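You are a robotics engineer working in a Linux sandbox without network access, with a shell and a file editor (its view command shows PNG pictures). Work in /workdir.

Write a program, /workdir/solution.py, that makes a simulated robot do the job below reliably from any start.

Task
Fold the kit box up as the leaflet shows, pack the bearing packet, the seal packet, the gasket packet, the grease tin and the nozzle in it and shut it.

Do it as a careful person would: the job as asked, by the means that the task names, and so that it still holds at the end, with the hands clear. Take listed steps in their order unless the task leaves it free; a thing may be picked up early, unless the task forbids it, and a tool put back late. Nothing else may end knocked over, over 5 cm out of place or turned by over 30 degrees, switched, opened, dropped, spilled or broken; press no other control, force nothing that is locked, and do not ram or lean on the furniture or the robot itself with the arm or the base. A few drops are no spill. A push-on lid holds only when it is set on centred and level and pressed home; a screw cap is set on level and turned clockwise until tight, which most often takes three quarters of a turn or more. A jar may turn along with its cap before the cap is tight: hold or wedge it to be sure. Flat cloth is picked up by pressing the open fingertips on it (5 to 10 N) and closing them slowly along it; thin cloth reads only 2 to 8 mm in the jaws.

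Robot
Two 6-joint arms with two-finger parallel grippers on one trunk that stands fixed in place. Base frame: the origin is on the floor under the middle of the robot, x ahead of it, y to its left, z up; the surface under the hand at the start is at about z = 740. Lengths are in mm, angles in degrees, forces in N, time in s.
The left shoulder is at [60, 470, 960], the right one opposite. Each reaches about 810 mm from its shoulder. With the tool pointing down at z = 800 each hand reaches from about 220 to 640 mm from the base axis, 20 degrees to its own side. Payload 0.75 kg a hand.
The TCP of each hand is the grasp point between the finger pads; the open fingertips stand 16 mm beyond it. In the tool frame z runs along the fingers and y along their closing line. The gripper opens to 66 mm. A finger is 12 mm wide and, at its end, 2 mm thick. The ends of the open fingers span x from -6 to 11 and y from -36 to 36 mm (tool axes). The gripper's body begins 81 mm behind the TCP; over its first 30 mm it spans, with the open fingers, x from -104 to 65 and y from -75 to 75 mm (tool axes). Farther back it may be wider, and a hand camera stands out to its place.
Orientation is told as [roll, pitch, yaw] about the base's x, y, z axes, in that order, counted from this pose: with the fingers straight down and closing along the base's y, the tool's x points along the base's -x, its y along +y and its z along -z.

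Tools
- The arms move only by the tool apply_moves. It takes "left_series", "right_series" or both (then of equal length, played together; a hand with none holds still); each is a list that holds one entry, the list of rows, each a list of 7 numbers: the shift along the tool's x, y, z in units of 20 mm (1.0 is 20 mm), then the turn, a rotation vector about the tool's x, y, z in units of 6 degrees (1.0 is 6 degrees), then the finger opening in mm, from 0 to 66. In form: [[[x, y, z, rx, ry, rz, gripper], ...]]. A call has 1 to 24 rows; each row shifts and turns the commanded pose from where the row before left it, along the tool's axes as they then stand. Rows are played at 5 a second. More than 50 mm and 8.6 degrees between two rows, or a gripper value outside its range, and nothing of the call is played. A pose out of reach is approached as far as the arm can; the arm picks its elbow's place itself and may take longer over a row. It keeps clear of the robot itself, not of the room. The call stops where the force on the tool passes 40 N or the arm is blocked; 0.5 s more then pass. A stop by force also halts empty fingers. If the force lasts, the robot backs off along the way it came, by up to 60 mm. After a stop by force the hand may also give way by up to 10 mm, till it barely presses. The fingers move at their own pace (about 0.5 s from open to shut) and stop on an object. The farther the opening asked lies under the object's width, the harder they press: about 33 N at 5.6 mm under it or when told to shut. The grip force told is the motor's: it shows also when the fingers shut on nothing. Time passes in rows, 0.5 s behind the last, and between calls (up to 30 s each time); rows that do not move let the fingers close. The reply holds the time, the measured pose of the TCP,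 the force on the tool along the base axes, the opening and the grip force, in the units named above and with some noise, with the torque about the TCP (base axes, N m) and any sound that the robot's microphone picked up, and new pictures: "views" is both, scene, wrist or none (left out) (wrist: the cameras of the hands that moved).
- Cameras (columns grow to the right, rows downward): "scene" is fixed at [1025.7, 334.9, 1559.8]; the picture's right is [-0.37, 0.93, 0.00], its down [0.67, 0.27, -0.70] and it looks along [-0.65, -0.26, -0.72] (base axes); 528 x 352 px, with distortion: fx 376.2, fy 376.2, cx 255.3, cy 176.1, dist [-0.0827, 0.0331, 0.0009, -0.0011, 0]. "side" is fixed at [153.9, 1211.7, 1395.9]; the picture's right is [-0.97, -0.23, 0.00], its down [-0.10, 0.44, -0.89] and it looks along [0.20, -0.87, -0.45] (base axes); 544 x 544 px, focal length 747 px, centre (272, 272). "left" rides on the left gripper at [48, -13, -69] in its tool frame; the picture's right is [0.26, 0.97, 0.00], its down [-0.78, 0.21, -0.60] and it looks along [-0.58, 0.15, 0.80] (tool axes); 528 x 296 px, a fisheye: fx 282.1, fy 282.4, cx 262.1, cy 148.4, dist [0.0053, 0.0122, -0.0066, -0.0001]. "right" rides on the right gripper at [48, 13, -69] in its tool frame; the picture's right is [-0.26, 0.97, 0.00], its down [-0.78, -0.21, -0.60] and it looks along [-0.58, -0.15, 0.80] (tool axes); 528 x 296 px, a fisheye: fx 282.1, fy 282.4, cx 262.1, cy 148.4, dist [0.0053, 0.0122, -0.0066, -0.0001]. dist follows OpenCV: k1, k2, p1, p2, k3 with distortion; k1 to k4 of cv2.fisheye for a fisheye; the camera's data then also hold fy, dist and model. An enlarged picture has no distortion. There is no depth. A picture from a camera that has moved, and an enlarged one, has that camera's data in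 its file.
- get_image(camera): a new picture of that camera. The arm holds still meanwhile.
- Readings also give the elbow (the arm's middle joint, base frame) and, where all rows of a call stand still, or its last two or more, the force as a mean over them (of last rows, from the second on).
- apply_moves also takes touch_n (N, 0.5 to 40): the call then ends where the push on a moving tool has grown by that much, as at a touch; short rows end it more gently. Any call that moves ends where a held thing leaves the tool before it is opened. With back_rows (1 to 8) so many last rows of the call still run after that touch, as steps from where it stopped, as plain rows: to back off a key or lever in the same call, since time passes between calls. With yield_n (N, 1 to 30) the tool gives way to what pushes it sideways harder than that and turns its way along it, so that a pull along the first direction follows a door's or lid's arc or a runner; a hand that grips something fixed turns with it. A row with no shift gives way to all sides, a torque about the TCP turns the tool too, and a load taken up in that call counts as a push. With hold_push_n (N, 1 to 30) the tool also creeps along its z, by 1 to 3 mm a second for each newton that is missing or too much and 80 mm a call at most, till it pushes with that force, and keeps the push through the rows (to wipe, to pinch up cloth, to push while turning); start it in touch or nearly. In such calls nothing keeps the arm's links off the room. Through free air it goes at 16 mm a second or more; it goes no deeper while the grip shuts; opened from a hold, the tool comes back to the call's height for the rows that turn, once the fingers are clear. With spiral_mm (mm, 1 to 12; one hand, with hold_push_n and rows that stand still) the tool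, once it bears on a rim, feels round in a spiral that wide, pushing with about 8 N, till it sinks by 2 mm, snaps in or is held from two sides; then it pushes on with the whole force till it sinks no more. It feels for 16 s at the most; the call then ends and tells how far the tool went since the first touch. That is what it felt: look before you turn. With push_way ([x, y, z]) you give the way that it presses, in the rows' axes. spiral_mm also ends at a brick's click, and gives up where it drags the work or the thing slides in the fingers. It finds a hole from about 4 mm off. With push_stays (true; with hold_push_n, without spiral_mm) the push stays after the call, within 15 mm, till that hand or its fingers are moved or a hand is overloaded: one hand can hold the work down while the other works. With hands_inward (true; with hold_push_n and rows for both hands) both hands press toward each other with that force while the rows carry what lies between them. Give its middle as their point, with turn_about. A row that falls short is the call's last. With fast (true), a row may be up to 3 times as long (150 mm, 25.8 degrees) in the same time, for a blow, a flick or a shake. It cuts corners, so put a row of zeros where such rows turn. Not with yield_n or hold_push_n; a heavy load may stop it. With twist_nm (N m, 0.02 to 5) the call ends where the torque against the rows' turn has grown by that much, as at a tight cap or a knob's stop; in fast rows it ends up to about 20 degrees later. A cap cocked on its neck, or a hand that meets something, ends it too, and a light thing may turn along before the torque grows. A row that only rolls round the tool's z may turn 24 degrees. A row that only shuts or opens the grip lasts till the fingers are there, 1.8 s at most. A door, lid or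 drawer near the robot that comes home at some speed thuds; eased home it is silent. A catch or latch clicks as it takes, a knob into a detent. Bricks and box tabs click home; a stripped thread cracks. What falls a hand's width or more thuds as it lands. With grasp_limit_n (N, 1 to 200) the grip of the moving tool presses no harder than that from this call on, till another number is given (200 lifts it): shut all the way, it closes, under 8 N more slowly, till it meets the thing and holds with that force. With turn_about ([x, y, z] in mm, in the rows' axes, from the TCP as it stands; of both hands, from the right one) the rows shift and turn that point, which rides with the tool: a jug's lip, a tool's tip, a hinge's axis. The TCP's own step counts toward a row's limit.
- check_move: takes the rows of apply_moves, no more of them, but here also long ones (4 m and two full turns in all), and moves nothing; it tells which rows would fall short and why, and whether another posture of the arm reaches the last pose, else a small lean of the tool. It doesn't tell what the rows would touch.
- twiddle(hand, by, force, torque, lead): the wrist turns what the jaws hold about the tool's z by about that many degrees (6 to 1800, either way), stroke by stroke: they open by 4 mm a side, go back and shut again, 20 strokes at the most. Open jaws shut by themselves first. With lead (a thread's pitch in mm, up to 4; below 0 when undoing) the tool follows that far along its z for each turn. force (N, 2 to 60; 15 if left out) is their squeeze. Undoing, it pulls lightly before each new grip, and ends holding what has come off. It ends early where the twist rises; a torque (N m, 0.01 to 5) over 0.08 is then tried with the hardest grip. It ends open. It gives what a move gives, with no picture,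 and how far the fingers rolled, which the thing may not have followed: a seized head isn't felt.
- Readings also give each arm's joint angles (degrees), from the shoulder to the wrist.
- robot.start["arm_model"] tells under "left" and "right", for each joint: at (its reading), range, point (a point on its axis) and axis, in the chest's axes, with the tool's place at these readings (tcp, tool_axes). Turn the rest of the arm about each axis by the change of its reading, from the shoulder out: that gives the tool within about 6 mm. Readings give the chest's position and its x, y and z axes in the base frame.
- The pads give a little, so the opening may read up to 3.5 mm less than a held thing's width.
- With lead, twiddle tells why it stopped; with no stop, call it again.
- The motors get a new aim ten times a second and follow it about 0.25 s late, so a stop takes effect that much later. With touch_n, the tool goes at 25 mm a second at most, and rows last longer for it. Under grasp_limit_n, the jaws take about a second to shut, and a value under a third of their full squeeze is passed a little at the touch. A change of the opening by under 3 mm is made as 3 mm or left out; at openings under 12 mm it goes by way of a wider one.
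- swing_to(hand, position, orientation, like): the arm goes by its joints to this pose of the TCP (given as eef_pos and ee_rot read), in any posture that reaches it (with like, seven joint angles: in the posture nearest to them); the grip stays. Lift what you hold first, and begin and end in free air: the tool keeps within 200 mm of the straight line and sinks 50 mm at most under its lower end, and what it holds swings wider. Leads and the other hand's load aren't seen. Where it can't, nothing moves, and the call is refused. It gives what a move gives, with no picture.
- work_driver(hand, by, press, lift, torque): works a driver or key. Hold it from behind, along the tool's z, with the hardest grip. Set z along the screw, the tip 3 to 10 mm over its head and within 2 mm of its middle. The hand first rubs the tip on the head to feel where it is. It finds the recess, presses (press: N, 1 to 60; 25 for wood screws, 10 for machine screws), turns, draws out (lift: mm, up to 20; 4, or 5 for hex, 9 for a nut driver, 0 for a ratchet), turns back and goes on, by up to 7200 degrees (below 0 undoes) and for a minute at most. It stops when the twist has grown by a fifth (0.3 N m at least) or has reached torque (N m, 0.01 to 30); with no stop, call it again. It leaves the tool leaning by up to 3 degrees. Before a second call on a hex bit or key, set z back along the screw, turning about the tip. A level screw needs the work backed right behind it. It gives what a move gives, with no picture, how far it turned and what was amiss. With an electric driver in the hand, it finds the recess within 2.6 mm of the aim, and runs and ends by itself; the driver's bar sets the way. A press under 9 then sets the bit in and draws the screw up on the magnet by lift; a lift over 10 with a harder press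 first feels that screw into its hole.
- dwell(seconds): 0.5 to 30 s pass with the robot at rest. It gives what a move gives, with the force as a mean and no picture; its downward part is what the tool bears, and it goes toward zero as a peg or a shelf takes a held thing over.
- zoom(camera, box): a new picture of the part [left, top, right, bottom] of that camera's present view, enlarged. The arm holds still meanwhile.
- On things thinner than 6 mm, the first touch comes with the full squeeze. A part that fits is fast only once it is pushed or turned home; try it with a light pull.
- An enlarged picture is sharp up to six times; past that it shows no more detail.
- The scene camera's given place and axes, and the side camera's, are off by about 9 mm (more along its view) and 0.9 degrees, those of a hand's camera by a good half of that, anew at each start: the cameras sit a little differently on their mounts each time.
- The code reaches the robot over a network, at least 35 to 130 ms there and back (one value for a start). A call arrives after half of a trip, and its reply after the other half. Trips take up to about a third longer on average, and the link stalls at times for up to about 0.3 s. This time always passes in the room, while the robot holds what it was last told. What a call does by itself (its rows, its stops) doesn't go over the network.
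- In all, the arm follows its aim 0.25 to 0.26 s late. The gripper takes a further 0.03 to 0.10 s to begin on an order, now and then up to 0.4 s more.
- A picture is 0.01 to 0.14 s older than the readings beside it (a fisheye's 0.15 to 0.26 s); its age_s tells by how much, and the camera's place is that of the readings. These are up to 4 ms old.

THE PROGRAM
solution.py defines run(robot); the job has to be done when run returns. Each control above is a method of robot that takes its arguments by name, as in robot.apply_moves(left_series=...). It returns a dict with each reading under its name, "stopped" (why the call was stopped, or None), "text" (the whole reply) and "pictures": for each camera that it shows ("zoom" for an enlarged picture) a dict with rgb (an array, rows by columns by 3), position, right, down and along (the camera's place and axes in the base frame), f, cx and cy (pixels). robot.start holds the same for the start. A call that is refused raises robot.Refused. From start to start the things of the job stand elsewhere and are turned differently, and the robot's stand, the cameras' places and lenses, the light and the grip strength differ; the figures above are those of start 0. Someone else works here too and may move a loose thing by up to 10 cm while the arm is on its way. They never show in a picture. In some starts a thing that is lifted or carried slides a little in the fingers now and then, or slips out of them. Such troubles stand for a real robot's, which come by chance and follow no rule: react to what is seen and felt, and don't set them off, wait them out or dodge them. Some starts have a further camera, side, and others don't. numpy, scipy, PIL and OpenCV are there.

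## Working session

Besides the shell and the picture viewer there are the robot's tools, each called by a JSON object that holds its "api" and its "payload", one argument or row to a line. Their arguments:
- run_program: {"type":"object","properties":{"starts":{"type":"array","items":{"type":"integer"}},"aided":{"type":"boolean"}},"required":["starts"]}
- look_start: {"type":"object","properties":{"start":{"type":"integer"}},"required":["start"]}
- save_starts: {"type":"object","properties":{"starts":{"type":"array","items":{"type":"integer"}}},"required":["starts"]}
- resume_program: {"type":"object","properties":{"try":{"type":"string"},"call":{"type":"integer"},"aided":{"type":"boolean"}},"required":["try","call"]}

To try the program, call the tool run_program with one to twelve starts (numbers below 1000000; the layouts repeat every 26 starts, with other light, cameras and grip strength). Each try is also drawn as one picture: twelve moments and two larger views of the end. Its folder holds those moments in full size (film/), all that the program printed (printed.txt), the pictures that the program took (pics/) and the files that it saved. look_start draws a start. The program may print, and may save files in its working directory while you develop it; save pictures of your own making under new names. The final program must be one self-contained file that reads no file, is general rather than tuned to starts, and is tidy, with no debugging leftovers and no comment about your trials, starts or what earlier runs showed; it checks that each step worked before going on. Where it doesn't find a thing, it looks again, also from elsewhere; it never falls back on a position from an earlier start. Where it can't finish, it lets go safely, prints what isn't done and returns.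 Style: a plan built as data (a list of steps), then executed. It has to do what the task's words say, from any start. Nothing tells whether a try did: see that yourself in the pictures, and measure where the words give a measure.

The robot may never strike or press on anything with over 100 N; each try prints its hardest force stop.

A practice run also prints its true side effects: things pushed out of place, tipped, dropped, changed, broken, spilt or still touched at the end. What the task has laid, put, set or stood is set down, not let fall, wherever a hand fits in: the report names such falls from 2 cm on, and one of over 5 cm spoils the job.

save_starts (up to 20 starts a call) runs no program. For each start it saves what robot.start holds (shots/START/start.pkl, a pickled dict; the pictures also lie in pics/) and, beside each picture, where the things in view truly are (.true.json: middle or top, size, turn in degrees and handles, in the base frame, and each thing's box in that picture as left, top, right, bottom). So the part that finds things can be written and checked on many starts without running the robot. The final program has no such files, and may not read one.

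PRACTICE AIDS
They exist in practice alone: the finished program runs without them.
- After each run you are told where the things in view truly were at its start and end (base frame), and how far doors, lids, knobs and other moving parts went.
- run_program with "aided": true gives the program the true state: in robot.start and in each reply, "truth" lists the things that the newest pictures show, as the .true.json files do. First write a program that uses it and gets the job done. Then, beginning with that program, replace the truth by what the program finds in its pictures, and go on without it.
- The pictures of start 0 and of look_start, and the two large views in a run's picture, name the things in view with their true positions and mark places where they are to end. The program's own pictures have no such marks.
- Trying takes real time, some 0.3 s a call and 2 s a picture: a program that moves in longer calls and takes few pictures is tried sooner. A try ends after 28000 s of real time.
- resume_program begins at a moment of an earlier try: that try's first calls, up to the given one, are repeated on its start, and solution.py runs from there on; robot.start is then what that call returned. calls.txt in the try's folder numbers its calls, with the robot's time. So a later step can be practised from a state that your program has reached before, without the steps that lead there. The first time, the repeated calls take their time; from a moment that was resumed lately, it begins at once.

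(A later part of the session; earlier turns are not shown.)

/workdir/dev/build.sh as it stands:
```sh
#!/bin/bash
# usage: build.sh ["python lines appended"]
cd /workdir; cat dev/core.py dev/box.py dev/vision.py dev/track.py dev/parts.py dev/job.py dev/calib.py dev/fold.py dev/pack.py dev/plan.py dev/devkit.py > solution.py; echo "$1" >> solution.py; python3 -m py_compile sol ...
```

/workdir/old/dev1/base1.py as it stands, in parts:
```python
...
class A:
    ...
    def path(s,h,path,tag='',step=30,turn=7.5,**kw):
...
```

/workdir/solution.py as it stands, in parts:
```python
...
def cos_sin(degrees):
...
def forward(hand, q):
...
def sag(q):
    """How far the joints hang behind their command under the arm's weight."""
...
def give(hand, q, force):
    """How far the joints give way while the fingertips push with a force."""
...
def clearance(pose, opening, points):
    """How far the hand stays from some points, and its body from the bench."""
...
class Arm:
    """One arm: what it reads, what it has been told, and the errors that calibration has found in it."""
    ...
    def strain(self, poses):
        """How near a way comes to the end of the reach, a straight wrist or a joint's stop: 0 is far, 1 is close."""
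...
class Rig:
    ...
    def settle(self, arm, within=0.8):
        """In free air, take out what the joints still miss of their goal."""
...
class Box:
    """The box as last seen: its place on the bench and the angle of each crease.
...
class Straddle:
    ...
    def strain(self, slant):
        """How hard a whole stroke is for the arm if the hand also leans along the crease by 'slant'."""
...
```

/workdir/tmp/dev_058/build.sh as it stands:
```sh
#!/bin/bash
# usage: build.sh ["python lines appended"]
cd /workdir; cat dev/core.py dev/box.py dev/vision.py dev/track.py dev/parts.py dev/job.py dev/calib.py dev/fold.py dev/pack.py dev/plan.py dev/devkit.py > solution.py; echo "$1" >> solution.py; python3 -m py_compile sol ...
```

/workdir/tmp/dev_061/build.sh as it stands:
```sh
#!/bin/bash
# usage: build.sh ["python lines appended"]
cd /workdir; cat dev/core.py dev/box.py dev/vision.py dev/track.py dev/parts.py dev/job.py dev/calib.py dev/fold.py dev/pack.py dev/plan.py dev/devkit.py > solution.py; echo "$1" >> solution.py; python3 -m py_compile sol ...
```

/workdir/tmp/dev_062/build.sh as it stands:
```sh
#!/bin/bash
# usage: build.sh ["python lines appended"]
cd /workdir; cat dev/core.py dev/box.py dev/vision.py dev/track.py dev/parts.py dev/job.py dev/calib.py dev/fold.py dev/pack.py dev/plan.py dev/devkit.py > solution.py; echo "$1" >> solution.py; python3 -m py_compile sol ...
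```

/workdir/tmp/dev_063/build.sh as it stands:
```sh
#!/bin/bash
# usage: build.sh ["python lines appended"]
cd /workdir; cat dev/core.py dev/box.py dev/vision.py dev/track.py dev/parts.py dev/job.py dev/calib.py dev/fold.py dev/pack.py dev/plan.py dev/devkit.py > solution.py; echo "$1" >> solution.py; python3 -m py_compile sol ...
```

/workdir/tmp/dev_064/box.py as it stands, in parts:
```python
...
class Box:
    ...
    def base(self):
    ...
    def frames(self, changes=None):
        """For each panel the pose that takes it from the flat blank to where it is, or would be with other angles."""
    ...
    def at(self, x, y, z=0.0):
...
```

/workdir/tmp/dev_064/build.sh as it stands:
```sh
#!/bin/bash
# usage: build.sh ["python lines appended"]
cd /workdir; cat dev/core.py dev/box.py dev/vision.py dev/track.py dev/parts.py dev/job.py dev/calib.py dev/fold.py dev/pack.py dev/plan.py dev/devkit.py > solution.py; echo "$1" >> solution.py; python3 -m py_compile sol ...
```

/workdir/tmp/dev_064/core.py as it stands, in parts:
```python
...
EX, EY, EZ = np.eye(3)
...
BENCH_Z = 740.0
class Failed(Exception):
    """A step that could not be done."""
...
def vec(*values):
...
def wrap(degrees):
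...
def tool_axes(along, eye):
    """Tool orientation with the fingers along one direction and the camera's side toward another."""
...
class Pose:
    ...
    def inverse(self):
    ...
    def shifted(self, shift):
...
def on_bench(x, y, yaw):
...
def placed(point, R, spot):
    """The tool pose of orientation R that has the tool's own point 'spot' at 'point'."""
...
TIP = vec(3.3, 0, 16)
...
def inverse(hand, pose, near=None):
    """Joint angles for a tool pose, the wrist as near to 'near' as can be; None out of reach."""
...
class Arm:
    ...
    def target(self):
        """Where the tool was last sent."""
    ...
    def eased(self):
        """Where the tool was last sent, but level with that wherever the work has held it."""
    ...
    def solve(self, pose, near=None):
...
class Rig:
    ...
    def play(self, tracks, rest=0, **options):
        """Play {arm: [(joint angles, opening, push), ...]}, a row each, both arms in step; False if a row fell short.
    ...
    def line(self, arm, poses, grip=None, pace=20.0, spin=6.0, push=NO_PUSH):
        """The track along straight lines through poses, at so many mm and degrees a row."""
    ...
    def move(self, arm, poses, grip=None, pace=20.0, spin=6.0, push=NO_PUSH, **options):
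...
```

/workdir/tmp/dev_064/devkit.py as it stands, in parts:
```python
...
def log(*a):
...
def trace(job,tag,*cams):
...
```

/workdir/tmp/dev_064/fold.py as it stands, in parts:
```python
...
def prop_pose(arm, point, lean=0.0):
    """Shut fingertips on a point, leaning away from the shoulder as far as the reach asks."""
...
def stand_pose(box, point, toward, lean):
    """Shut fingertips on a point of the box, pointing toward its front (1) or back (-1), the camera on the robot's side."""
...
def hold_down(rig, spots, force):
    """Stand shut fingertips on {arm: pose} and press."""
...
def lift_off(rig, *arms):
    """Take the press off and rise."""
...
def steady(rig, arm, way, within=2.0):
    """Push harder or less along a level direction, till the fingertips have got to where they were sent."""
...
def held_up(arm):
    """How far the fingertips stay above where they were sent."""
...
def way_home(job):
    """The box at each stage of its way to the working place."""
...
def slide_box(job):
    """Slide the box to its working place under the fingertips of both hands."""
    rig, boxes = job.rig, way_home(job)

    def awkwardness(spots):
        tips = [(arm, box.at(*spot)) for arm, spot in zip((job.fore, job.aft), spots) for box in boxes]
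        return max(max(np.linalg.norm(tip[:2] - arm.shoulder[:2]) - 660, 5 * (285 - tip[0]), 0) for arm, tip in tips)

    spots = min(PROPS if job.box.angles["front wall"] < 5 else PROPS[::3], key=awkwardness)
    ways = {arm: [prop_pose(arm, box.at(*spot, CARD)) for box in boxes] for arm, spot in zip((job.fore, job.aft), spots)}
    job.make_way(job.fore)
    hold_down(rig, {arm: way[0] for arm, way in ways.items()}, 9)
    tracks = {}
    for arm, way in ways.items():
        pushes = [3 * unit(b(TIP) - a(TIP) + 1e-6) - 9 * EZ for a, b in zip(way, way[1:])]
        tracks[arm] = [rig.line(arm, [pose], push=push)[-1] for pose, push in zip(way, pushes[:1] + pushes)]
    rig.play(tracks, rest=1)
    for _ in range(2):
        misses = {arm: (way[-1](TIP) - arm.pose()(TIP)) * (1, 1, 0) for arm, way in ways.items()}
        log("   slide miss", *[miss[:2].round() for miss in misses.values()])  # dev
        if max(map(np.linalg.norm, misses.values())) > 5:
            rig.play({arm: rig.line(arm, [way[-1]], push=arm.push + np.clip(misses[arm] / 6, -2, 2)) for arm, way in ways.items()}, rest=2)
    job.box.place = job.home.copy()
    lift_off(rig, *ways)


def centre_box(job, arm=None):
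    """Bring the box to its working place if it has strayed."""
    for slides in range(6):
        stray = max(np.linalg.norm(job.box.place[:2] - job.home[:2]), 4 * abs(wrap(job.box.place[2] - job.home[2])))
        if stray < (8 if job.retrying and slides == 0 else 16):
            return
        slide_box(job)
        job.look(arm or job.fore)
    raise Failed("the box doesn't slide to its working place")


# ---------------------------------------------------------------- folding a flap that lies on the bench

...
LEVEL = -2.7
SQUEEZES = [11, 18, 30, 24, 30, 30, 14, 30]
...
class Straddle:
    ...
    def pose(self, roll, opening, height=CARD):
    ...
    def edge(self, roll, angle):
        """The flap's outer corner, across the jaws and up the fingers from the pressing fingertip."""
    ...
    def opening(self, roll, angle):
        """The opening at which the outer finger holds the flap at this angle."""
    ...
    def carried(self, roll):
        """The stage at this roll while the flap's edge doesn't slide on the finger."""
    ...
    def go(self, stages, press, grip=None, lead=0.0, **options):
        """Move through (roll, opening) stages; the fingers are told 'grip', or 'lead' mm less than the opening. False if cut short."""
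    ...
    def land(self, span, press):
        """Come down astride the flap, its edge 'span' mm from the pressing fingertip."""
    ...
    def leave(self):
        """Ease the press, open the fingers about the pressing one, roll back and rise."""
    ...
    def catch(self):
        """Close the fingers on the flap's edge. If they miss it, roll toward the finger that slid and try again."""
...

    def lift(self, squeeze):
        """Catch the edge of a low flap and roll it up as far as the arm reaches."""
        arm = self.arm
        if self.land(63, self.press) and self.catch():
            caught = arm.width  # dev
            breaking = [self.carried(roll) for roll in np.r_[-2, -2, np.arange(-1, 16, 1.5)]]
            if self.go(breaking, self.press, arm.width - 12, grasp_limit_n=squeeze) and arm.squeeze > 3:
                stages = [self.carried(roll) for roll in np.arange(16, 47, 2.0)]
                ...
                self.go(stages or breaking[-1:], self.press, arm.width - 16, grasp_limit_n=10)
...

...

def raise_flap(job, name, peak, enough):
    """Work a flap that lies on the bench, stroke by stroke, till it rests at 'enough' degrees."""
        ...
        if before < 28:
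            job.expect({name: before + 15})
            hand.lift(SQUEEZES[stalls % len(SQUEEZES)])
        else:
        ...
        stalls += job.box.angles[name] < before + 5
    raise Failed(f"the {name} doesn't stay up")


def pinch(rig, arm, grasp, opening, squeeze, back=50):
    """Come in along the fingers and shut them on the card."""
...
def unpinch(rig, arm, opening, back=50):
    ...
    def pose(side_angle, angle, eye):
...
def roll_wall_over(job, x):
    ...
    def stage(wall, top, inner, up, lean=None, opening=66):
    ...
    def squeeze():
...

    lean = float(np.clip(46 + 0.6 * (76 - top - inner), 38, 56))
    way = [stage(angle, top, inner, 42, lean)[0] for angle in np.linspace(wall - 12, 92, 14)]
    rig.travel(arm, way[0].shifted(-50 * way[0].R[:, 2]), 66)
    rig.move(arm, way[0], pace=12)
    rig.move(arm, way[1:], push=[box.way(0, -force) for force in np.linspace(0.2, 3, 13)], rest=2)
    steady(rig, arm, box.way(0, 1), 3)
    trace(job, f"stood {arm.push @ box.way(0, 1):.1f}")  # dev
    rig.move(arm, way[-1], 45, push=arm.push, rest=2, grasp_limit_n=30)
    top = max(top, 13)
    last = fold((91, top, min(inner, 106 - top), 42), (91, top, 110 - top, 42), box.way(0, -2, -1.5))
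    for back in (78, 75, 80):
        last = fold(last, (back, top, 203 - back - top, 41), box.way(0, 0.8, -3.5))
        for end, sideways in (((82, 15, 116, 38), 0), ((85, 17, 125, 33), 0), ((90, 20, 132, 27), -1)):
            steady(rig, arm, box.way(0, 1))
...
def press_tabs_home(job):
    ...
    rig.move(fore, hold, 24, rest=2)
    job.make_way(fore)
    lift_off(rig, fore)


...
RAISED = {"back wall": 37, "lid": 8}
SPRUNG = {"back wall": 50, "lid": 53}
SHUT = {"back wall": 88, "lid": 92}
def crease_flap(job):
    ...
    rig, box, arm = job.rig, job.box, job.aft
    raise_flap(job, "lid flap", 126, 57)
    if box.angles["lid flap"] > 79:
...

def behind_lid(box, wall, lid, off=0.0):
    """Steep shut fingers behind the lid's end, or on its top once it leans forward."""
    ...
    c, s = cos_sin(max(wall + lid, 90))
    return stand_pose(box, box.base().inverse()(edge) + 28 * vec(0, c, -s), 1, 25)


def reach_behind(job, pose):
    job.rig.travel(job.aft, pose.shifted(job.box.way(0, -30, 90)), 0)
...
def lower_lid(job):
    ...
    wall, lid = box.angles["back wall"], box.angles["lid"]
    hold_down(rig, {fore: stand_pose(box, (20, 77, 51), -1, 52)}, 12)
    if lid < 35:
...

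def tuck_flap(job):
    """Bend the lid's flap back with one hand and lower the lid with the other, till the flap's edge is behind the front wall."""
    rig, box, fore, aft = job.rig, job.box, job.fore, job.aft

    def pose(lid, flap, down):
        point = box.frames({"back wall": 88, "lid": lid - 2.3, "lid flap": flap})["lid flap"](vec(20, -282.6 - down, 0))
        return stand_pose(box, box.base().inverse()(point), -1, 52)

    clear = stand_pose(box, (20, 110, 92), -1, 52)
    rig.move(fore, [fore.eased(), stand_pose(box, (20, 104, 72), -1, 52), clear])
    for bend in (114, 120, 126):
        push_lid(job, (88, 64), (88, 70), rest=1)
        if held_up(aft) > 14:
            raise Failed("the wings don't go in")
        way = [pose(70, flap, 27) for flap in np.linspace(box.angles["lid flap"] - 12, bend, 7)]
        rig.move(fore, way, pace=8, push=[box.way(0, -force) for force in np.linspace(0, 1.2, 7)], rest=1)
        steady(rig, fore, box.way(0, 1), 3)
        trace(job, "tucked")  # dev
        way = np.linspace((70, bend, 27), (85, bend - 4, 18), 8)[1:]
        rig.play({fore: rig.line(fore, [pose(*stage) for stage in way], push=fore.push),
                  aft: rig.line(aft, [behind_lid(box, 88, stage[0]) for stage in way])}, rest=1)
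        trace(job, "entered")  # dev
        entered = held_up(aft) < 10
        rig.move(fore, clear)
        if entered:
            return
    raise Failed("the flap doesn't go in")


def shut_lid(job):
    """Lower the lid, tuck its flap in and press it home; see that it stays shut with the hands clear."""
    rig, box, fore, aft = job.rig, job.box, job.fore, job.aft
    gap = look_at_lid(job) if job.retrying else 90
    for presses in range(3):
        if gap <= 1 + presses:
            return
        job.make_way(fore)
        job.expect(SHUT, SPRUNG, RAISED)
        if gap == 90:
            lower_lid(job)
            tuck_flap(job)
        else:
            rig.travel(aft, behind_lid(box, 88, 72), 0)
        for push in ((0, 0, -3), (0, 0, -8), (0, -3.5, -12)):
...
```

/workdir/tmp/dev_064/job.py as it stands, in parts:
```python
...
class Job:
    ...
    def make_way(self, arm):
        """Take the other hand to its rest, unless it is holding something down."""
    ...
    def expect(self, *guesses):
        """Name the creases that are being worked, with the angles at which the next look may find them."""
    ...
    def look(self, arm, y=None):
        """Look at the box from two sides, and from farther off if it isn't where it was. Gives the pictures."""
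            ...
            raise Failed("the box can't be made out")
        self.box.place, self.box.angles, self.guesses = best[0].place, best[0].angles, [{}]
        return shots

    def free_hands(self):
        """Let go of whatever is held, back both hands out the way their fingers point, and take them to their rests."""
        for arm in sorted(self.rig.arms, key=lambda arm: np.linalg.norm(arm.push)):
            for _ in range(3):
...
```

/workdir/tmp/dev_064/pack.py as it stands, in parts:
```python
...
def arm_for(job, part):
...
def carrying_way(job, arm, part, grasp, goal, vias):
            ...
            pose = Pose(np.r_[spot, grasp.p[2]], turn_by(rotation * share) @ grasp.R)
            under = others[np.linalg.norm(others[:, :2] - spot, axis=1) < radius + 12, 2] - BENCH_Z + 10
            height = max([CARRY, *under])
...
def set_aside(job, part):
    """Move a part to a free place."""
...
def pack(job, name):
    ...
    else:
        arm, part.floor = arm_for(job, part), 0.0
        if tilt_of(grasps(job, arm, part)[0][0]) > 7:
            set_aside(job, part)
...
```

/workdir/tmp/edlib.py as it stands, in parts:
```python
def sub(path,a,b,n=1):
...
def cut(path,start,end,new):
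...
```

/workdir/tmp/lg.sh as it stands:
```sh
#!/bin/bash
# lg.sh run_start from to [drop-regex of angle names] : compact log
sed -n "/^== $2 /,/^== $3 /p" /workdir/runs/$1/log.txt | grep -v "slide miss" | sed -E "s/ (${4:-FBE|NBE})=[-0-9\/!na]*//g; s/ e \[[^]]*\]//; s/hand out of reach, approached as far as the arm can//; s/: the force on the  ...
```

```bash
cd /workdir; cat > tmp/ed9.py <<'E'
import sys; sys.path.insert(0,'tmp')
from edlib import *
# lock: outer finger lower on the wall
sub('fold.py','''    way = [stage(angle, top, inner, 42, lean)[0] for angle in np.linspace(wall - 12, 92, 14)]''','''    way = [stage(angle, top, inner, 34, lean)[0] for angle in np.linspace(wall - 14, 91, 14)]''')
sub('fold.py','''for force in np.linspace(0.2, 3, 13)], rest=2)''','''for force in np.linspace(0.2, 3.2, 13)], rest=2)''')
sub('fold.py','''    rig.move(arm, way[-1], 45, push=arm.push, rest=2, grasp_limit_n=30)
    top = max(top, 13)
    last = fold((91, top, min(inner, 106 - top), 42), (91, top, 110 - top, 42), box.way(0, -2, -1.5))
    for back in (78, 75, 80):
        last = fold(last, (back, top, 203 - back - top, 41), box.way(0, 0.8, -3.5))
        for end, sideways in (((82, 15, 116, 38), 0), ((85, 17, 125, 33), 0), ((90, 20, 132, 27), -1)):''','''    openings = [61, 56, 51]
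    rig.move(arm, [stage(91, top, inner, 34, lean, opening)[0] for opening in openings], openings, push=arm.push, rest=1, grasp_limit_n=30)
    top = max(top, 13)
    last = fold((90, top, min(inner, 100 - top), 34), (90, top, 110 - top, 33), box.way(0, -2, -1.5))
    for back in (78, 75, 80):
        last = fold(last, (back, top, 203 - back - top, 32), box.way(0, 0.8, -3.5))
        for end, sideways in (((82, 15, 116, 31), 0), ((85, 17, 125, 29), 0), ((90, 20, 132, 26), -1)):''')
# lift: go on bending a flap that yields to the squeeze
cut('fold.py','    def lift(self, squeeze):','def raise_flap','''    def lift(self, squeeze, peak):
        """Catch the edge of a low flap and roll it up as far as the arm reaches; bend it on if it yields to the squeeze."""
        arm = self.arm
        if self.land(63, self.press) and self.catch():
            caught = arm.width  # dev
            breaking = [self.carried(roll) for roll in np.r_[-2, -2, np.arange(-1, 16, 1.5)]]
            if self.go(breaking, self.press, arm.width - 12, grasp_limit_n=squeeze):
                if arm.squeeze > 3:
                    stages = [self.carried(roll) for roll in np.arange(16, 47, 2.0)]
                    stages = [stage for stage in stages if arm.solve(self.pose(*stage).shifted(-12 * self.out)) is not None]
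                    self.go(stages or breaking[-1:], self.press, arm.width - 16, grasp_limit_n=10)
                elif self.angle > 18:
                    self.bend((15, self.angle + 30), peak)
            log("   lift", self.slant, squeeze, round(self.press), "caught", caught, "end", arm.width, arm.squeeze)  # dev
        self.leave()

    def bend(self, start, peak):
        """Close the fingers from a roll and an angle of the flap till that is bent to 'peak', or as far as the jaws allow."""
        peak = min(peak, 62 + 3 * self.inside)
        way = np.r_[np.linspace(start, (33, peak - 22), 10)[1:], np.linspace((33, peak - 22), (29, peak), 5)[1:]]
        self.go([(roll, self.opening(roll, angle)) for roll, angle in way], min(self.press, 22), lead=6, rest=2, grasp_limit_n=30)

    def fold(self, peak):
        """Close the fingers on a flap that stands clear of the bench and bend it; roll it up if they jam on its edge."""
        press = min(self.press, 22)
        if self.land(62, press):
            way = np.linspace((LEVEL, self.angle), (LEVEL, self.angle + 22), 5)
            stages = [(roll, self.opening(roll, angle)) for roll, angle in way]
            if self.go(stages, press, lead=2, rest=1, grasp_limit_n=16):
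                if self.arm.width < stages[-1][1] + 5:
                    self.bend(way[-1], peak)
                else:
                    self.go([self.carried(roll) for roll in np.arange(0, 45, 2.0)], press, self.arm.width - 10, grasp_limit_n=10)
            log("   fold", round(self.inside), round(peak), "end", self.arm.width, self.arm.squeeze)  # dev
        self.leave()


''')
sub('fold.py','''            job.expect({name: before + 15})
            hand.lift(SQUEEZES[stalls % len(SQUEEZES)])''','''            job.expect({name: before + 15}, *[{name: 62}] * (before > 18))
            hand.lift(SQUEEZES[stalls % len(SQUEEZES)], peak)''')
sub('fold.py','''    raise Failed(f"the {name} doesn't stay up")


def pinch''','''    if job.box.angles[name] < enough - 6:
        raise Failed(f"the {name} doesn't stay up")


def pinch''')
sub('fold.py','''raise_flap(job, "lid flap", 126, 57)''','''raise_flap(job, "lid flap", 132, 60)''')
# carrying height
sub('pack.py','''2] - BENCH_Z + 10''','''2] - BENCH_Z + 17''')
# hands
sub('job.py','''        """Let go of whatever is held, back both hands out the way their fingers point, and take them to their rests."""
        for arm in sorted(self.rig.arms, key=lambda arm: np.linalg.norm(arm.push)):''','''        """Let go of whatever is held, back the hands out the way their fingers point, the upper one first, and take them to their rests."""
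        for arm in sorted(self.rig.arms, key=lambda arm: -arm.pose()(TIP)[2]):''')
sub('job.py','''        self.box.place, self.box.angles, self.guesses = best[0].place, best[0].angles, [{}]
        return shots
''','''        self.move_box(best[0].place)
        self.box.angles, self.guesses = best[0].angles, [{}]
        return shots

    def move_box(self, place):
        """Note a new place of the box, and with it of the parts that stand inside."""
        shift = on_bench(*place) * on_bench(*self.box.place).inverse()
        for part in self.parts.values():
            if part.floor:
                part.place = np.r_[shift(vec(*part.place[:2], BENCH_Z))[:2], part.place[2] + place[2] - self.box.place[2]]
        self.box.place = np.array(place, float)
''')
cut('fold.py','def centre_box','# ---------------------------------------------------------------- folding a flap','''def draw_tray(job):
    """Take the tray by its doubled front wall and draw it to its working place."""
    rig, arm, way = job.rig, job.fore, []
    for box in way_home(job):
        point = box.at(0, 76.5, 38)
        way.append(placed(point, tool_axes(prop_pose(arm, point).R[:, 2], box.way(-1, 0)), TIP))
    job.make_way(arm)
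    pinch(rig, arm, way[0], 32, 25)
    rig.move(arm, way[1:], rest=2)
    for axis in (EX, EY):
        steady(rig, arm, axis, 4)
    job.move_box(job.home)
    rig.move(arm, arm.eased(), rest=1)
    unpinch(rig, arm, 30)


def strayed(job):
    return max(np.linalg.norm(job.box.place[:2] - job.home[:2]), 4 * abs(wrap(job.box.place[2] - job.home[2])))


def centre_box(job, arm=None):
    """Bring the blank to its working place if it has strayed."""
    for slides in range(6):
        if strayed(job) < (8 if job.retrying and slides == 0 else 16):
            return
        slide_box(job)
        job.look(arm or job.fore)
    raise Failed("the box doesn't slide to its working place")


def centre_tray(job):
    """Bring the folded tray back if it has been pushed well off its working place."""
    for _ in range(3):
        if strayed(job) < 40:
            return
        for part in job.parts.values():
            if not part.floor and np.linalg.norm(part.place[:2] - job.home[:2]) < 190:
                set_aside(job, part)
        draw_tray(job)
        job.look(job.fore, 0)


''')
sub('fold.py','''    job.box.place = job.home.copy()
    lift_off(rig, *ways)''','''    job.move_box(job.home)
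    lift_off(rig, *ways)''')
sub('pack.py','''        arm, part.floor = arm_for(job, part), 0.0
        if tilt_of''','''        part.floor = 0.0
        centre_tray(job)
        arm = arm_for(job, part)
        if tilt_of''')
# the lid
sub('fold.py','''def behind_lid(box, wall, lid, off=0.0):''','''def behind_lid(box, wall, lid, off=0.0, lean=25):''')
sub('fold.py','''28 * vec(0, c, -s), 1, 25)''','''28 * vec(0, c, -s), 1, lean)''')
sub('fold.py','''    hold_down(rig, {fore: stand_pose(box, (20, 77, 51), -1, 52)}, 12)''','''    hold_down(rig, {fore: before_lid(box, 77, 51)}, 6 if lid < 35 else 12)''')
sub('fold.py','''def reach_behind(job, pose):''','''def before_lid(box, y, z):
    """Shut fingers that point at the box from the front."""
    return stand_pose(box, (-15, y, z), -1, 55)


def reach_behind(job, pose):''')
cut('fold.py','def tuck_flap','def shut_lid','''def tuck_flap(job):
    """Bend the lid's flap back with one hand and lower the lid with the other, till the flap's edge is behind the front wall.

    The box slides before the flap is bent far enough. So its edge is stood on the wall's top, and pushed off that with the lid pressed."""
    rig, box, fore, aft = job.rig, job.box, job.fore, job.aft

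    def on_flap(angle):
        point = box.frames({"back wall": 88, "lid": 71, "lid flap": angle})["lid flap"](vec(0, -310, 0))
        return before_lid(box, *box.base().inverse()(point)[1:])

    def both(start, end):
        way = np.linspace(start, end, 5)[1:]
        rig.play({fore: rig.line(fore, [before_lid(box, y, z) for _, y, z, _ in way], push=[box.way(0, -force) for *_, force in way]),
                  aft: rig.line(aft, [behind_lid(box, 88, lid, lean=33) for lid, *_ in way], push=[box.way(0, 0.6 * force) for *_, force in way])},
                 rest=2)
        trace(job, f"both {end}")  # dev
        return end

    rig.move(fore, [fore.eased().shifted(up * EZ) for up in (0, 14)], rest=1)
    rig.move(fore, [before_lid(box, 108, 70), before_lid(box, 116, 100)])
    trace(job, "clear")  # dev
    rig.move(aft, [behind_lid(box, 88, lid, lean=lean) for lid, lean in ((62, 26), (66, 28), (70, 30), (73, 33))], rest=1)
    trace(job, "lowered")  # dev
    if held_up(aft) > 14:
        raise Failed("the wings don't go in")
    rig.move(fore, [on_flap(angle) for angle in np.linspace(box.angles["lid flap"] - 22, 110, 7)], pace=8, rest=1)
    trace(job, "tucked")  # dev
    last = (73, *box.base().inverse()(fore.target()(TIP))[1:], 0)
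    for force in (3, 4.5, 6, 7):
        for end in ((78, 63, 64, force), (81, 64, 59, force), (84, 78, 60, 0)):
            last = both(last, end)
        if held_up(aft) < 8:
            rig.move(fore, before_lid(box, 125, 92))
            return
    raise Failed("the flap doesn't go in")


''')
sub('fold.py','''        job.make_way(fore)
        job.expect(SHUT, SPRUNG, RAISED)
        if gap == 90:''','''        if gap == 90:
            centre_tray(job)
        job.make_way(fore)
        job.expect(SHUT, SPRUNG, RAISED)
        if gap == 90:''')
E
python3 tmp/ed9.py; dev/build.sh; cat tmp/dry.py | head -60
```

```text
# kinematic dry run: python3 tmp/dry.py layout...
import sys,os,pickle,importlib.util,numpy as np,glob,json,traceback,time
os.makedirs('/tmp/dry',exist_ok=True);os.chdir('/tmp/dry')
sp=importlib.util.spec_from_file_location('S','/workdir/solution.py');S=importlib.util.module_from_spec(sp);sp.loader.exec_module(S)
class Mock:
    class Refused(Exception): pass
    def __init__(s):
        s.cmd={h:S.Pose([330,300*k,980],S.DOWN) for h,k in(('left',1),('right',-1))};s.w={h:66 for h in s.cmd};s.q={};s.floor=0;s.rows=0;s.start=s.reply()
    def reply(s):
        r=dict(text='',stopped=None,pictures={k:{} for k in('scene','left','right','zoom')})
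        for h,c in s.cmd.items():
            q=S.inverse(h,c,s.q.get(h))
            if q is None: S.log('MOCK: command out of reach',h,c.p.round());q=s.q[h]
            else: q=q+S.sag(q)
            s.q[h]=q;P=S.forward(h,q)
            r.update({h+'_joint angles':np.insert(q,2,0),h+'_eef_pos':P.p,h+'_ee_rot':S.Rotation.from_matrix(P.R@S.DOWN).as_euler('xyz',degrees=True),h+'_width':max(s.w[h],7),h+'_gripper_force':9,h+'_wrist_force':[0,0,0]})
        return r
    def apply_moves(s,**k):
        for h in s.cmd:
            for row in k.get(h+'_series',[[]])[0]:
                c=s.cmd[h];s.cmd[h]=S.Pose(c.p+c.R@np.array(row[:3])*20,c.R@S.turn_by(np.array(row[3:6])*6));s.w[h]=row[6];assert 0<=row[6]<=66;s.rows+=1
        return s.reply()
    def swing_to(s,hand,position,orientation,like): s.cmd[hand]=S.Pose(position,S.Rotation.from_euler('xyz',orientation,degrees=True).as_matrix()@S.DOWN);return s.reply()
    def __getattr__(s,n): return lambda **k:s.reply()
S.print=lambda *a,**k:print(*a,**k) if k else 0;S.JOINT_FRICTION*=0;S.keep_shot=lambda *a:0;S.checkpoint=lambda *a:0;S.holds=lambda *a:True;S.Sight=lambda *a:0;S.log_look=lambda *a:0
def track(box,sights,loose,worked,reach,swing):
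    for (n,*_) in worked:
        if n.endswith(('side','wing','flap')) and box.angles[n]>=65 and box.angles[n]<80: box.angles[n]=83 if 'side' in n else 88 if 'wing' in n or box.angles[n]==65 else 70
        if n=='inner wall' and box.angles[n]>=65: box.angles[n]=59
    box.place=box.place+RNG.normal(size=3)*(5,5,.7)
    return box,1.0
S.track_box=track
class Sv:
    def __init__(s,*a): pass
    def find_part(s,part,m,reach,floor=0): return .9,(TR[part.name] if part.place is None else part.place).copy()
    def from_above(s,*a): return [np.ones(3)]
S.Survey=Sv;S.lid_gap=lambda *a:0;ph=S.press_tabs_home
def pth(job): job.rig.heard='click';ph(job)
S.press_tabs_home=pth;ll=S.lower_lid
def ll2(job):
    try: ll(job)
    except S.Failed as e:
        if 'slid' not in str(e): raise
S.lower_lid=ll2
rt=S.Arm.rows_to;warn=[0]
def rows_to(s,q,*a):
    P=S.forward(s.name,q)
    if q[4]<6 or np.abs(q-s.goal).max()>25 or (P.p[0]<235 and P.p[2]<840 and abs(P.p[1])<330):
        warn[0]+=1
        if warn[0]%10==1: S.log('MOCK: wrist/platform',s.name,q.round(),P.p.round())
    return rt(s,q,*a)
S.Arm.rows_to=rows_to
def first(job):
    for a in job.rig.arms: job.rig.swing(a,S.rest_pose(a))
    job.adopt(S.Box(TR['kit box']));job.calibrated=True
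S.PLAN[0]=('a',first);S.PLAN[1]=('b',lambda job:0);S.TRIES=1
for L in sys.argv[1:]:
    RNG=np.random.default_rng(int(L));TR={}
    for f in glob.glob(f'/workdir/shots/{L}/pics/*.true.json'):
        for t in json.load(open(f))['things']:
```

```bash
cd /workdir; python3 tmp/dry.py 0 15 2>&1 | tail; grep -c . /tmp/dry/log.txt; grep -i "mock\|trouble\|tight\|Error" /tmp/dry/log.txt | tail -12 | cut -c1-200; cat > tmp/x3.py <<'E'
import importlib.util,numpy as np
sp=importlib.util.spec_from_file_location('S','/workdir/solution.py');S=importlib.util.module_from_spec(sp);sp.loader.exec_module(S)
box=S.Box([395,0,0]);L,R=S.Arm('left'),S.Arm('right');L.goal=R.goal=np.zeros(6)
for a in (40,60,85,110):
    print(a,box.base().inverse()(box.frames({"back wall": 88, "lid": 71, "lid flap": a})["lid flap"](S.vec(0, -310, 0))))
def cmd(arm,pose,push):
    q=arm.solve(pose);return S.forward(arm.name,q+S.give(arm.name,q,push)-S.sag(q)),q
pts=np.array([(x,y,z) for x in np.linspace(-104,65,8) for y in np.linspace(-75,75,9) for z in (-81,-111)])
for lid,y,z,f in ((73,60,76,0),(78,63,64,3),(78,63,64,7),(81,64,59,7)):
    pa,pb=S.before_lid(box,y,z),S.behind_lid(box,88,lid,lean=33)
    (a,qa),(b,qb)=cmd(L,pa,box.way(0,-f)),cmd(R,pb,box.way(0,.6*f))
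    print(lid,f,box.base().inverse()(a(S.TIP)),box.base().inverse()(b(S.TIP)),round(S.clearance(a,0,b(pts))),qa,qb,L.strain([pa]),R.strain([pb]))
E
python3 tmp/x3.py
```

```text
0 END @913 7s cpu 7 rows 7341 tops ['38/0', '66/0', '66/0', '66/2', '88/0', '93/0']
15 END @1016 14s cpu 15 rows 8116 tops ['38/0', '38/0', '45/0', '38/0', '38/0', '107/0', '68/0', '88/0', '66/0', '66/0']
40 [ 0.  86.6 96.5]
60 [ 0.  82.5 87.9]
85 [ 0.  73.6 80. ]
110 [ 0.  62.2 76.6]
73 0 [-10.8  57.   87.8] [-21.3  39.1 109.7] 51 [ 35.8  33.4 108.9 -87.5 -41.7 138.2] [51.  38.6 79.9 32.6 39.5 29.6] 3.684554326012065 0.0
78 3 [-19.8  51.4  78.1] [-26.7  47.9 101. ] 43 [ 35.4  35.  109.2 -85.7 -42.  135.4] [51.2 40.1 79.3 33.1 38.6 29. ] 3.700519029703254 0.0
78 7 [-32.4  40.4  81.3] [-34.3  54.8 103.2] 30 [ 35.4  35.  109.2 -85.7 -42.  135.4] [51.2 40.1 79.3 33.1 38.6 29. ] 3.700519029703254 0.0
81 7 [-32.3  41.3  76.3] [-34.2  56.6  96.9] 29 [ 35.3  35.7 109.2 -85.  -42.1 134.3] [51.4 40.9 79.1 33.5 38.  28.6] 3.706913016177127 0.0grep: /tmp/dry/log.txt: No such file or directory
grep: /tmp/dry/log.txt: No such file or directory
```

```bash
cd /workdir; dev/build.sh 'RESUME=("064_start3",24)'
```

```text
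(no output)
```

{"api": "resume_program", "payload": {
  "try": "064_start3",
  "call": 962,
  "aided": true
}}

```text
start 3: the program ran to its end; ended at 2193 s after 43 calls; force stops 2, the hardest at 42 N; side effects: none; picture: runs/065_start3/film.png
truly, at the start (base frame, mm): kit box middle [424.0, 19.0, 741.0], turned -178.0 degrees; bearing packet middle [369.0, 285.0, 754.0], turned 129.0 degrees; kit box inside top [424.0, 18.0, 743.0], turned -178.0 degrees; seal packet middle [592.0, 396.0, 753.0], turned -67.0 degrees; gasket packet middle [522.0, 373.0, 749.0], turned -116.0 degrees; grease tin middle [415.0, -393.0, 751.0], turned -133.0 degrees; nozzle middle [500.0, -419.0, 755.0], turned 162.0 degrees; kit box inner wall middle [419.0, 178.0, 741.0], turned to 0.0 degrees (shut 90.0, open 0.0); kit box wall top middle [420.0, 151.0, 741.0], turned to -0.0 degrees (shut 90.0, open 0.0); kit box front wall middle [421.0, 125.0, 741.0], turned to -0.0 degrees (shut 90.0, open 0.0); kit box right front ear middle [311.0, 124.0, 741.0], turned to -0.0 degrees (shut 90.0, open 0.0); kit box left front ear middle [531.0, 130.0, 741.0], turned to -0.0 degrees (shut 90.0, open 0.0); kit box right back ear middle [317.0, -88.0, 741.0], turned to 0.0 degrees (shut 90.0, open 0.0); kit box right lid wing middle [330.0, -192.0, 741.0], turned to 0.0 degrees (shut 90.0, open 0.0); kit box right side middle [314.0, 16.0, 741.0], turned to 0.0 degrees (shut 90.0, open 0.0); kit box back wall middle [427.0, -86.0, 741.0], turned to -0.0 degrees (shut 90.0, open 0.0)
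truly, at the end (base frame, mm): kit box middle [399.0, -30.0, 741.0], turned 176.0 degrees; bearing packet middle [349.0, 0.0, 757.0], turned 175.0 degrees; kit box inside top [399.0, -32.0, 743.0], turned 176.0 degrees; seal packet middle [407.0, 1.0, 756.0], turned -94.0 degrees; gasket packet middle [451.0, -14.0, 752.0], turned -95.0 degrees; grease tin middle [363.0, -66.0, 754.0], turned -73.0 degrees; nozzle middle [423.0, -67.0, 758.0], turned -111.0 degrees; kit box right back ear middle [333.0, -104.0, 765.0], turned to 89.3 degrees (shut 90.0, open 0.0); kit box back wall middle [393.0, -113.0, 765.0], turned to 87.1 degrees (shut 90.0, open 0.0); kit box left back ear middle [454.0, -113.0, 765.0], turned to 89.3 degrees (shut 90.0, open 0.0); kit box right front ear middle [347.0, 52.0, 766.0], turned to 89.6 degrees (shut 90.0, open 0.0); kit box wall top middle [405.0, 48.0, 789.0], turned to 84.6 degrees (shut 90.0, open 0.0); kit box lid middle [399.0, -37.0, 792.0], turned to 90.4 degrees (shut 90.0, open 0.0); kit box right lid wing middle [316.0, -28.0, 774.0], turned to 88.1 degrees (shut 90.0, open 0.0); kit box front wall middle [405.0, 52.0, 765.0], turned to 89.4 degrees (shut 90.0, open 0.0); kit box right side middle [312.0, -24.0, 765.0], turned to 89.0 degrees (shut 90.0, open 0.0)
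truly, parts that move: kit box inner wall turns from 90 (shut) to 0 (open) degrees: 0 at the start, 0 to 154.5 on the way, 94.5 at the end; kit box wall top turns from 90 (shut) to 0 (open) degrees: -0 at the start, -0.2 to 86.4 on the way, 84.6 at the end; kit box front wall turns from 90 (shut) to 0 (open) degrees: -0 at the start, -2.2 to 95.3 on the way, 89.4 at the end; kit box right front ear turns from 90 (shut) to 0 (open) degrees: -0 at the start, -21.4 to 166.7 on the way, 89.6 at the end; kit box left front ear turns from 90 (shut) to 0 (open) degrees: -0 at the start, -7.2 to 171.8 on the way, 89.6 at the end; kit box right back ear turns from 90 (shut) to 0 (open) degrees: 0 at the start, -21.8 to 165.2 on the way, 89.3 at the end; kit box right lid wing turns from 90 (shut) to 0 (open) degrees: 0 at the start, 0 to 158.6 on the way, 88.1 at the end; kit box right side turns from 90 (shut) to 0 (open) degrees: 0 at the start, 0 to 145.5 on the way, 89 at the end
The box is folded, packed and shut.
```

```bash
cd /workdir; W=150 tmp/lg.sh 065_start3 24 26 'FBE|NBE|FFE|NFE|FW|IW|WT|NS|FS' | sed -E 's/ w[0-9.]+ g[0-9.]+//g'
```

```text
(no output)
```

```bash
cd /workdir; sed -E 's/ (FBE|NBE|FFE|NFE|FW|IW|WT|NS|FS)=[-0-9\/!na]*//g; s/ w[0-9.]+ g[0-9.]+//g; s/\[ +/[/g; s/ +/ /g' runs/065_start3/log.txt | cut -c1-170
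```

```text
RESUMED 064_start3 24
970 ~ half [400 2 -4] Fw=92 LID=55 FL=60 Nw=88 | l [-12 76 52] e[1 -2 1] r [-22 19 121] e[1 -2 -1]
973 ~ clear [400 2 -4] Fw=92 LID=55 FL=60 Nw=88 | l [-13 118 100] e[1 1 0] r [-22 19 121] e[1 -1 -1]
975 ~ lowered [400 2 -4] Fw=92 LID=70 FL=60 Nw=88 | l [-13 118 100] e[1 1 0] r [-24 35 93] e[0 0 0]
977 ~ tucked [400 -2 -4] LID=77 FL=87 Nw=88 | l [-10 71 78] e[4 3 1] r [-24 39 92] e[0 -1 -2]
979 ~ both (78, 63, 64, 3) [399 -9 -5] LID=79 FL=88 Nw=88 | l [-14 72 66] e[0 -3 2] r [-26 55 88] e[-2 5 5]
981 ~ both (81, 64, 59, 3) [399 -9 -5] LID=76 FL=93 Nw=88 | l [-14 73 61] e[0 -3 2] r [-26 58 87] e[-2 7 11]
983 ~ both (84, 78, 60, 0) [400 -8 -5] LID=75 FL=94 Nw=88 | l [-15 90 60] e[1 1 0] r [-26 59 87] e[-1 8 17]
985 ~ both (78, 63, 64, 4.5) [398 -18 -5] LID=80 FL=91 Nw=88 | l [-26 71 65] e[-12 -12 1] r [-26 62 87] e[-2 4 4]
987 ~ both (81, 64, 59, 4.5) [398 -20 -5] LID=81 FL=91 Nw=88 | l [-27 72 62] e[-13 -15 3] r [-29 70 81] e[-5 8 5]
989 ~ both (84, 78, 60, 0) [398 -22 -5] LID=83 FL=91 Nw=88 | l [-15 104 60] e[-1 1 0] r [-29 72 74] e[-5 7 4]
994 ~ home [400 -30 -5] LID=90 FL=89 Nw=88 | l [-19 159 92] e[-1 1 0] r [-28 76 51] e[-2 0 1]
1002 look l [400 -31 -4] e [0.4 0.9 0.1] 0.84 BW=86/87 LID=92/90 FL=71/89!
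 lid 0.83 2.0
== 25 @1003 1538s take the hands clear
END @1005 1541s cpu 7
```

```bash
cd /workdir; cat > tmp/ed10.py <<'E'
import sys; sys.path.insert(0,'tmp')
from edlib import *
cut('fold.py','def before_lid','def reach_behind','''def before_lid(box, y, z, lean=55, opening=0):
    """Fingers that point at the box from the front, the lower one's tip at (y, z)."""
    c, s = cos_sin(lean)
    return stand_pose(box, (-15, y - c * opening / 2, z + s * opening / 2), -1, lean)


''')
cut('fold.py','def tuck_flap','def shut_lid','''def tuck_flap(job):
    """Bend the lid's flap back with one hand and lower the lid with the other, till the flap's edge is behind the front wall.

    The box would slide away from the flap's finger, so the other finger of that hand presses on the wall's top."""
    rig, box, fore, aft = job.rig, job.box, job.fore, job.aft
    rig.move(fore, [fore.eased().shifted(up * EZ) for up in (0, 14)], rest=1)
    rig.move(fore, before_lid(box, 106, 66))
    for y in (76, 72):
        rig.move(fore, before_lid(box, y + 36, 80, 76, 23), 23, grasp_limit_n=200)
        rig.move(aft, [behind_lid(box, 88, lid, lean=lean) for lid, lean in ((64, 27), (68, 30), (72.5, 33))], pace=10, rest=1)
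        if held_up(aft) > 14:
            raise Failed("the wings don't go in")
        rig.move(fore, before_lid(box, y + 24, 72, 76, 23), rest=1)
        rig.settle(fore, 1.5)
        trace(job, "lowered")  # dev
        rig.move(fore, [before_lid(box, y + 2, 56, 76, 23), before_lid(box, y, 52.5, 76, 23)], pace=6, push=[box.way(0, -1)] * 2, rest=1)
        trace(job, "touched")  # dev
        rig.move(fore, fore.target(), push=-10 * EZ, rest=2)
        trace(job, "landed")  # dev
        if held_up(fore) > -7:
            rig.move(fore, [before_lid(box, y, 52.5, lean, 23) for lean in np.linspace(72, 44, 8)], push=-10 * EZ, rest=2)
            trace(job, "tucked")  # dev
            way = np.r_[np.linspace((72.5, 44, 23), (79, 44, 19), 5)[1:], np.linspace((79, 44, 19), (83, 60, 13), 5)[1:]]
            rig.play({fore: rig.line(fore, [before_lid(box, y, 52.5, *stage[1:]) for stage in way], list(way[:, 2]), push=-10 * EZ),
                      aft: rig.line(aft, [behind_lid(box, 88, stage[0], lean=33) for stage in way])}, rest=1)
            trace(job, "entered")  # dev
        rig.move(fore, [fore.eased(), fore.eased().shifted(box.way(0, 3, 14))], rest=1)
        rig.move(fore, before_lid(box, 125, 85, 60, 13))
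        trace(job, "left")  # dev
        if aft.pose()(TIP)[2] < behind_lid(box, 88, 83)(TIP)[2] + 8:
            return
    raise Failed("the flap doesn't go in")


''')
E
python3 tmp/ed10.py; dev/build.sh; python3 tmp/dry.py 0 15 2>&1 | tail -8; cat > tmp/x3.py <<'E'
import importlib.util,numpy as np
sp=importlib.util.spec_from_file_location('S','/workdir/solution.py');S=importlib.util.module_from_spec(sp);sp.loader.exec_module(S)
L=S.Arm('left');L.goal=np.zeros(6)
for place in ([395,0,0],[370,-25,-8],[420,25,8],[420,-25,-8],[370,25,8]):
  box=S.Box(place);q=np.zeros(6);print(place)
  for a in ((77,51,55,0),(112,80,76,23),(76,52.5,76,23),(76,52.5,44,23)):
    p=S.before_lid(box,*a);q=L.solve(p,q);print('  ',a,q,round(S.clearance(p,0,np.zeros((1,3)))))
E
python3 tmp/x3.py
```

```text
0 END @912 6s cpu 7 rows 7265 tops ['38/0', '66/0', '66/0', '66/2', '88/0', '93/0'] 
   24:TROUBLE 908 shut the lid - the flap doesn't go in []
15 END @1015 13s cpu 14 rows 8036 tops ['38/0', '38/0', '45/0', '38/0', '38/0', '107/0', '68/0', '88/0', '66/0', '66/0'] 
   24:TROUBLE 1011 shut the lid - the flap doesn't go in []
[395, 0, 0]
   (77, 51, 55, 0) [ 33.8  36.2 110.8 -84.1 -43.2 131.4] 42
   (112, 80, 76, 23) [ 25.1  38.6 117.2 -72.6 -67.1 113.8] 40
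   (76, 52.5, 76, 23) [ 30.1  44.7 111.7 -67.4 -65.4 112.3] 13
   (76, 52.5, 44, 23) [  38.    32.5  106.1 -105.8  -34.7  156.3] 74
[370, -25, -8]
   (77, 51, 55, 0) [ 35.9  38.7 105.   87.6  46.4 -43.7] 42
   (112, 80, 76, 23) [ 27.4  41.1 110.3 100.3  68.5 -60.9] 40
   (76, 52.5, 76, 23) [ 32.3  46.8 105.4 105.2  66.4 -62.4] 13
   (76, 52.5, 44, 23) [ 40.2  35.  100.8  68.2  39.3 -21.5] 74
[420, 25, 8]
   (77, 51, 55, 0) [ 31.9  34.2 115.6 -75.1 -40.5 126.3] 42
   (112, 80, 76, 23) [ 23.3  36.6 123.1 -64.9 -66.3 108.8] 40
   (76, 52.5, 76, 23) [ 28.3  43.1 117.  -59.6 -65.  107.6] 13
   (76, 52.5, 44, 23) [ 36.   30.4 110.4 -99.2 -30.4 153.9] 74
[420, -25, -8]
   (77, 51, 55, 0) [ 32.2  43.7  93.7  79.3  49.5 -35.7] 42
   (112, 80, 76, 23) [ 24.3  45.6  98.8  95.   69.2 -53.2] 40
   (76, 52.5, 76, 23) [ 28.8  51.   94.1  99.1  66.7 -54.4] 13
   (76, 52.5, 44, 23) [ 36.3  40.5  89.7  61.1  44.3 -15.6] 74
[370, 25, 8]
   (77, 51, 55, 0) [ 36.6  30.5 125.2 -63.8 -40.6 116.9] 42
   (112, 80, 76, 23) [ 27.3  33.9 132.9 -58.3 -68.7 101.6] 40
   (76, 52.5, 76, 23) [ 32.7  40.7 126.4 -52.5 -67.8 100.5] 13
   (76, 52.5, 44, 23) [ 40.7  25.9 119.8 -86.7 -27.3 144. ] 74
```

```bash
cd /workdir; sed -i 's/def before_lid(box, y, z, lean=55/def before_lid(box, y, z, lean=50/; s/before_lid(box, 106, 66))/before_lid(box, 106, 66, 58))/' dev/fold.py; dev/build.sh 'RESUME=("064_start3",24)'; cat > tmp/rl.sh <<'E'
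#!/bin/bash
sed -E 's/ (FBE|NBE|FFE|NFE|FW|IW|WT|NS|FS)=[-0-9\/!na]*//g; s/ g[0-9.]+//g; s/\[ +/[/g; s/ +/ /g' /workdir/runs/$1/log.txt | cut -c1-170
E
chmod +x tmp/rl.sh
```

```text
(no output)
```

{"api": "resume_program", "payload": {
  "try": "064_start3",
  "call": 962,
  "aided": true
}}

```text
start 3: the program ran to its end; ended at 2195 s after 43 calls; force stops 0; side effects: none; picture: runs/066_start3/film.png
truly, at the start (base frame, mm): kit box middle [424.0, 19.0, 741.0], turned -178.0 degrees; bearing packet middle [369.0, 285.0, 754.0], turned 129.0 degrees; kit box inside top [424.0, 18.0, 743.0], turned -178.0 degrees; seal packet middle [592.0, 396.0, 753.0], turned -67.0 degrees; gasket packet middle [522.0, 373.0, 749.0], turned -116.0 degrees; grease tin middle [415.0, -393.0, 751.0], turned -133.0 degrees; nozzle middle [500.0, -419.0, 755.0], turned 162.0 degrees; kit box inner wall middle [419.0, 178.0, 741.0], turned to 0.0 degrees (shut 90.0, open 0.0); kit box wall top middle [420.0, 151.0, 741.0], turned to -0.0 degrees (shut 90.0, open 0.0); kit box front wall middle [421.0, 125.0, 741.0], turned to -0.0 degrees (shut 90.0, open 0.0); kit box right front ear middle [311.0, 124.0, 741.0], turned to -0.0 degrees (shut 90.0, open 0.0); kit box left front ear middle [531.0, 130.0, 741.0], turned to -0.0 degrees (shut 90.0, open 0.0); kit box right back ear middle [317.0, -88.0, 741.0], turned to 0.0 degrees (shut 90.0, open 0.0); kit box right lid wing middle [330.0, -192.0, 741.0], turned to 0.0 degrees (shut 90.0, open 0.0); kit box right side middle [314.0, 16.0, 741.0], turned to 0.0 degrees (shut 90.0, open 0.0); kit box back wall middle [427.0, -86.0, 741.0], turned to -0.0 degrees (shut 90.0, open 0.0)
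truly, at the end (base frame, mm): kit box middle [399.0, 0.0, 741.0], turned 177.0 degrees; bearing packet middle [348.0, 24.0, 757.0], turned 177.0 degrees; kit box inside top [399.0, -2.0, 743.0], turned 177.0 degrees; kit box right back ear middle [335.0, -75.0, 765.0], turned to 89.5 degrees (shut 90.0, open 0.0); kit box wall top middle [403.0, 79.0, 789.0], turned to 80.8 degrees (shut 90.0, open 0.0); kit box back wall middle [395.0, -82.0, 765.0], turned to 87.5 degrees (shut 90.0, open 0.0); kit box front wall middle [403.0, 82.0, 765.0], turned to 89.5 degrees (shut 90.0, open 0.0); kit box inner wall middle [403.0, 75.0, 766.0], turned to 98.2 degrees (shut 90.0, open 0.0); kit box lid flap middle [402.0, 70.0, 763.0], turned to 84.7 degrees (shut 90.0, open 0.0); kit box right side middle [313.0, 4.0, 765.0], turned to 89.7 degrees (shut 90.0, open 0.0); kit box right lid wing middle [317.0, -1.0, 767.0], turned to 88.3 degrees (shut 90.0, open 0.0); kit box lid middle [399.0, -7.0, 785.0], turned to 95.0 degrees (shut 90.0, open 0.0)
truly, parts that move: kit box inner wall turns from 90 (shut) to 0 (open) degrees: 0 at the start, 0 to 98.2 on the way, 98.2 at the end; kit box wall top turns from 90 (shut) to 0 (open) degrees: -0 at the start, -0 to 84.9 on the way, 80.8 at the end; kit box front wall turns from 90 (shut) to 0 (open) degrees: -0 at the start, -0 to 90.6 on the way, 89.5 at the end; kit box right front ear turns from 90 (shut) to 0 (open) degrees: -0 at the start, -0 to -0 on the way, -0 at the end; kit box left front ear turns from 90 (shut) to 0 (open) degrees: -0 at the start, -0 to -0 on the way, -0 at the end; kit box right back ear turns from 90 (shut) to 0 (open) degrees: 0 at the start, 0 to 89.5 on the way, 89.5 at the end; kit box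 right lid wing turns from 90 (shut) to 0 (open) degrees: 0 at the start, 0 to 88.5 on the way, 88.3 at the end; kit box right side turns from 90 (shut) to 0 (open) degrees: 0 at the start, 0 to 89.7 on the way, 89.7 at the end
The box is folded, packed and shut.
```

```bash
cd /workdir; tmp/rl.sh 066_start3
```

```text
RESUMED 064_start3 24
970 ~ half [400 2 -4] Fw=92 LID=55 FL=60 Nw=88 | l [-12 76 52] e[2 -2 1] w0.0 r [-22 19 121] e[1 -1 -2] w0.0
979 ~ lowered [400 2 -4] BW=90 Fw=92 LID=70 FL=60 Nw=88 | l [-14 97 86] e[-1 -1 3] w22.5 r [-24 35 93] e[-1 -1 -1] w0.0
981 ~ touched [400 2 -4] Fw=92 LID=76 FL=85 Nw=88 | l [-13 73 67] e[0 -1 3] w22.5 r [-24 34 93] e[-1 -1 -2] w0.0
983 ~ landed [400 1 -4] Fw=92 LID=78 FL=88 Nw=88 | l [-13 73 63] e[1 -2 -1] w20.4 r [-24 35 92] e[-1 -1 -2] w0.0
985 ~ tucked [401 2 -4] Fw=92 LID=76 FL=108 Nw=88 | l [-15 71 59] e[0 3 -2] w21.6 r [-25 33 92] e[0 -2 -3] w0.0
987 ~ entered [401 2 -4] Fw=92 LID=83 FL=91 Nw=88 | l [-13 76 58] e[1 2 0] w11.1 r [-24 41 75] e[1 0 3] w0.0
990 ~ left [401 2 -4] Fw=92 LID=83 FL=91 Nw=88 | l [-15 124 92] e[0 1 1] w13.0 r [-24 42 75] e[1 0 3] w0.0
994 ~ home [401 1 -4] Fw=92 LID=95 FL=85 Nw=88 | l [-16 125 92] e[-1 2 2] w13.0 r [-25 41 45] e[-1 -4 -5] w0.0
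1002 look l [401 -1 -3] e [0.9 0.5 0.5] 0.89 BW=85/88 LID=94/95 FL=71/85!
 lid 0.87 -3.0
== 25 @1003 81s take the hands clear
END @1005 85s cpu 6
```

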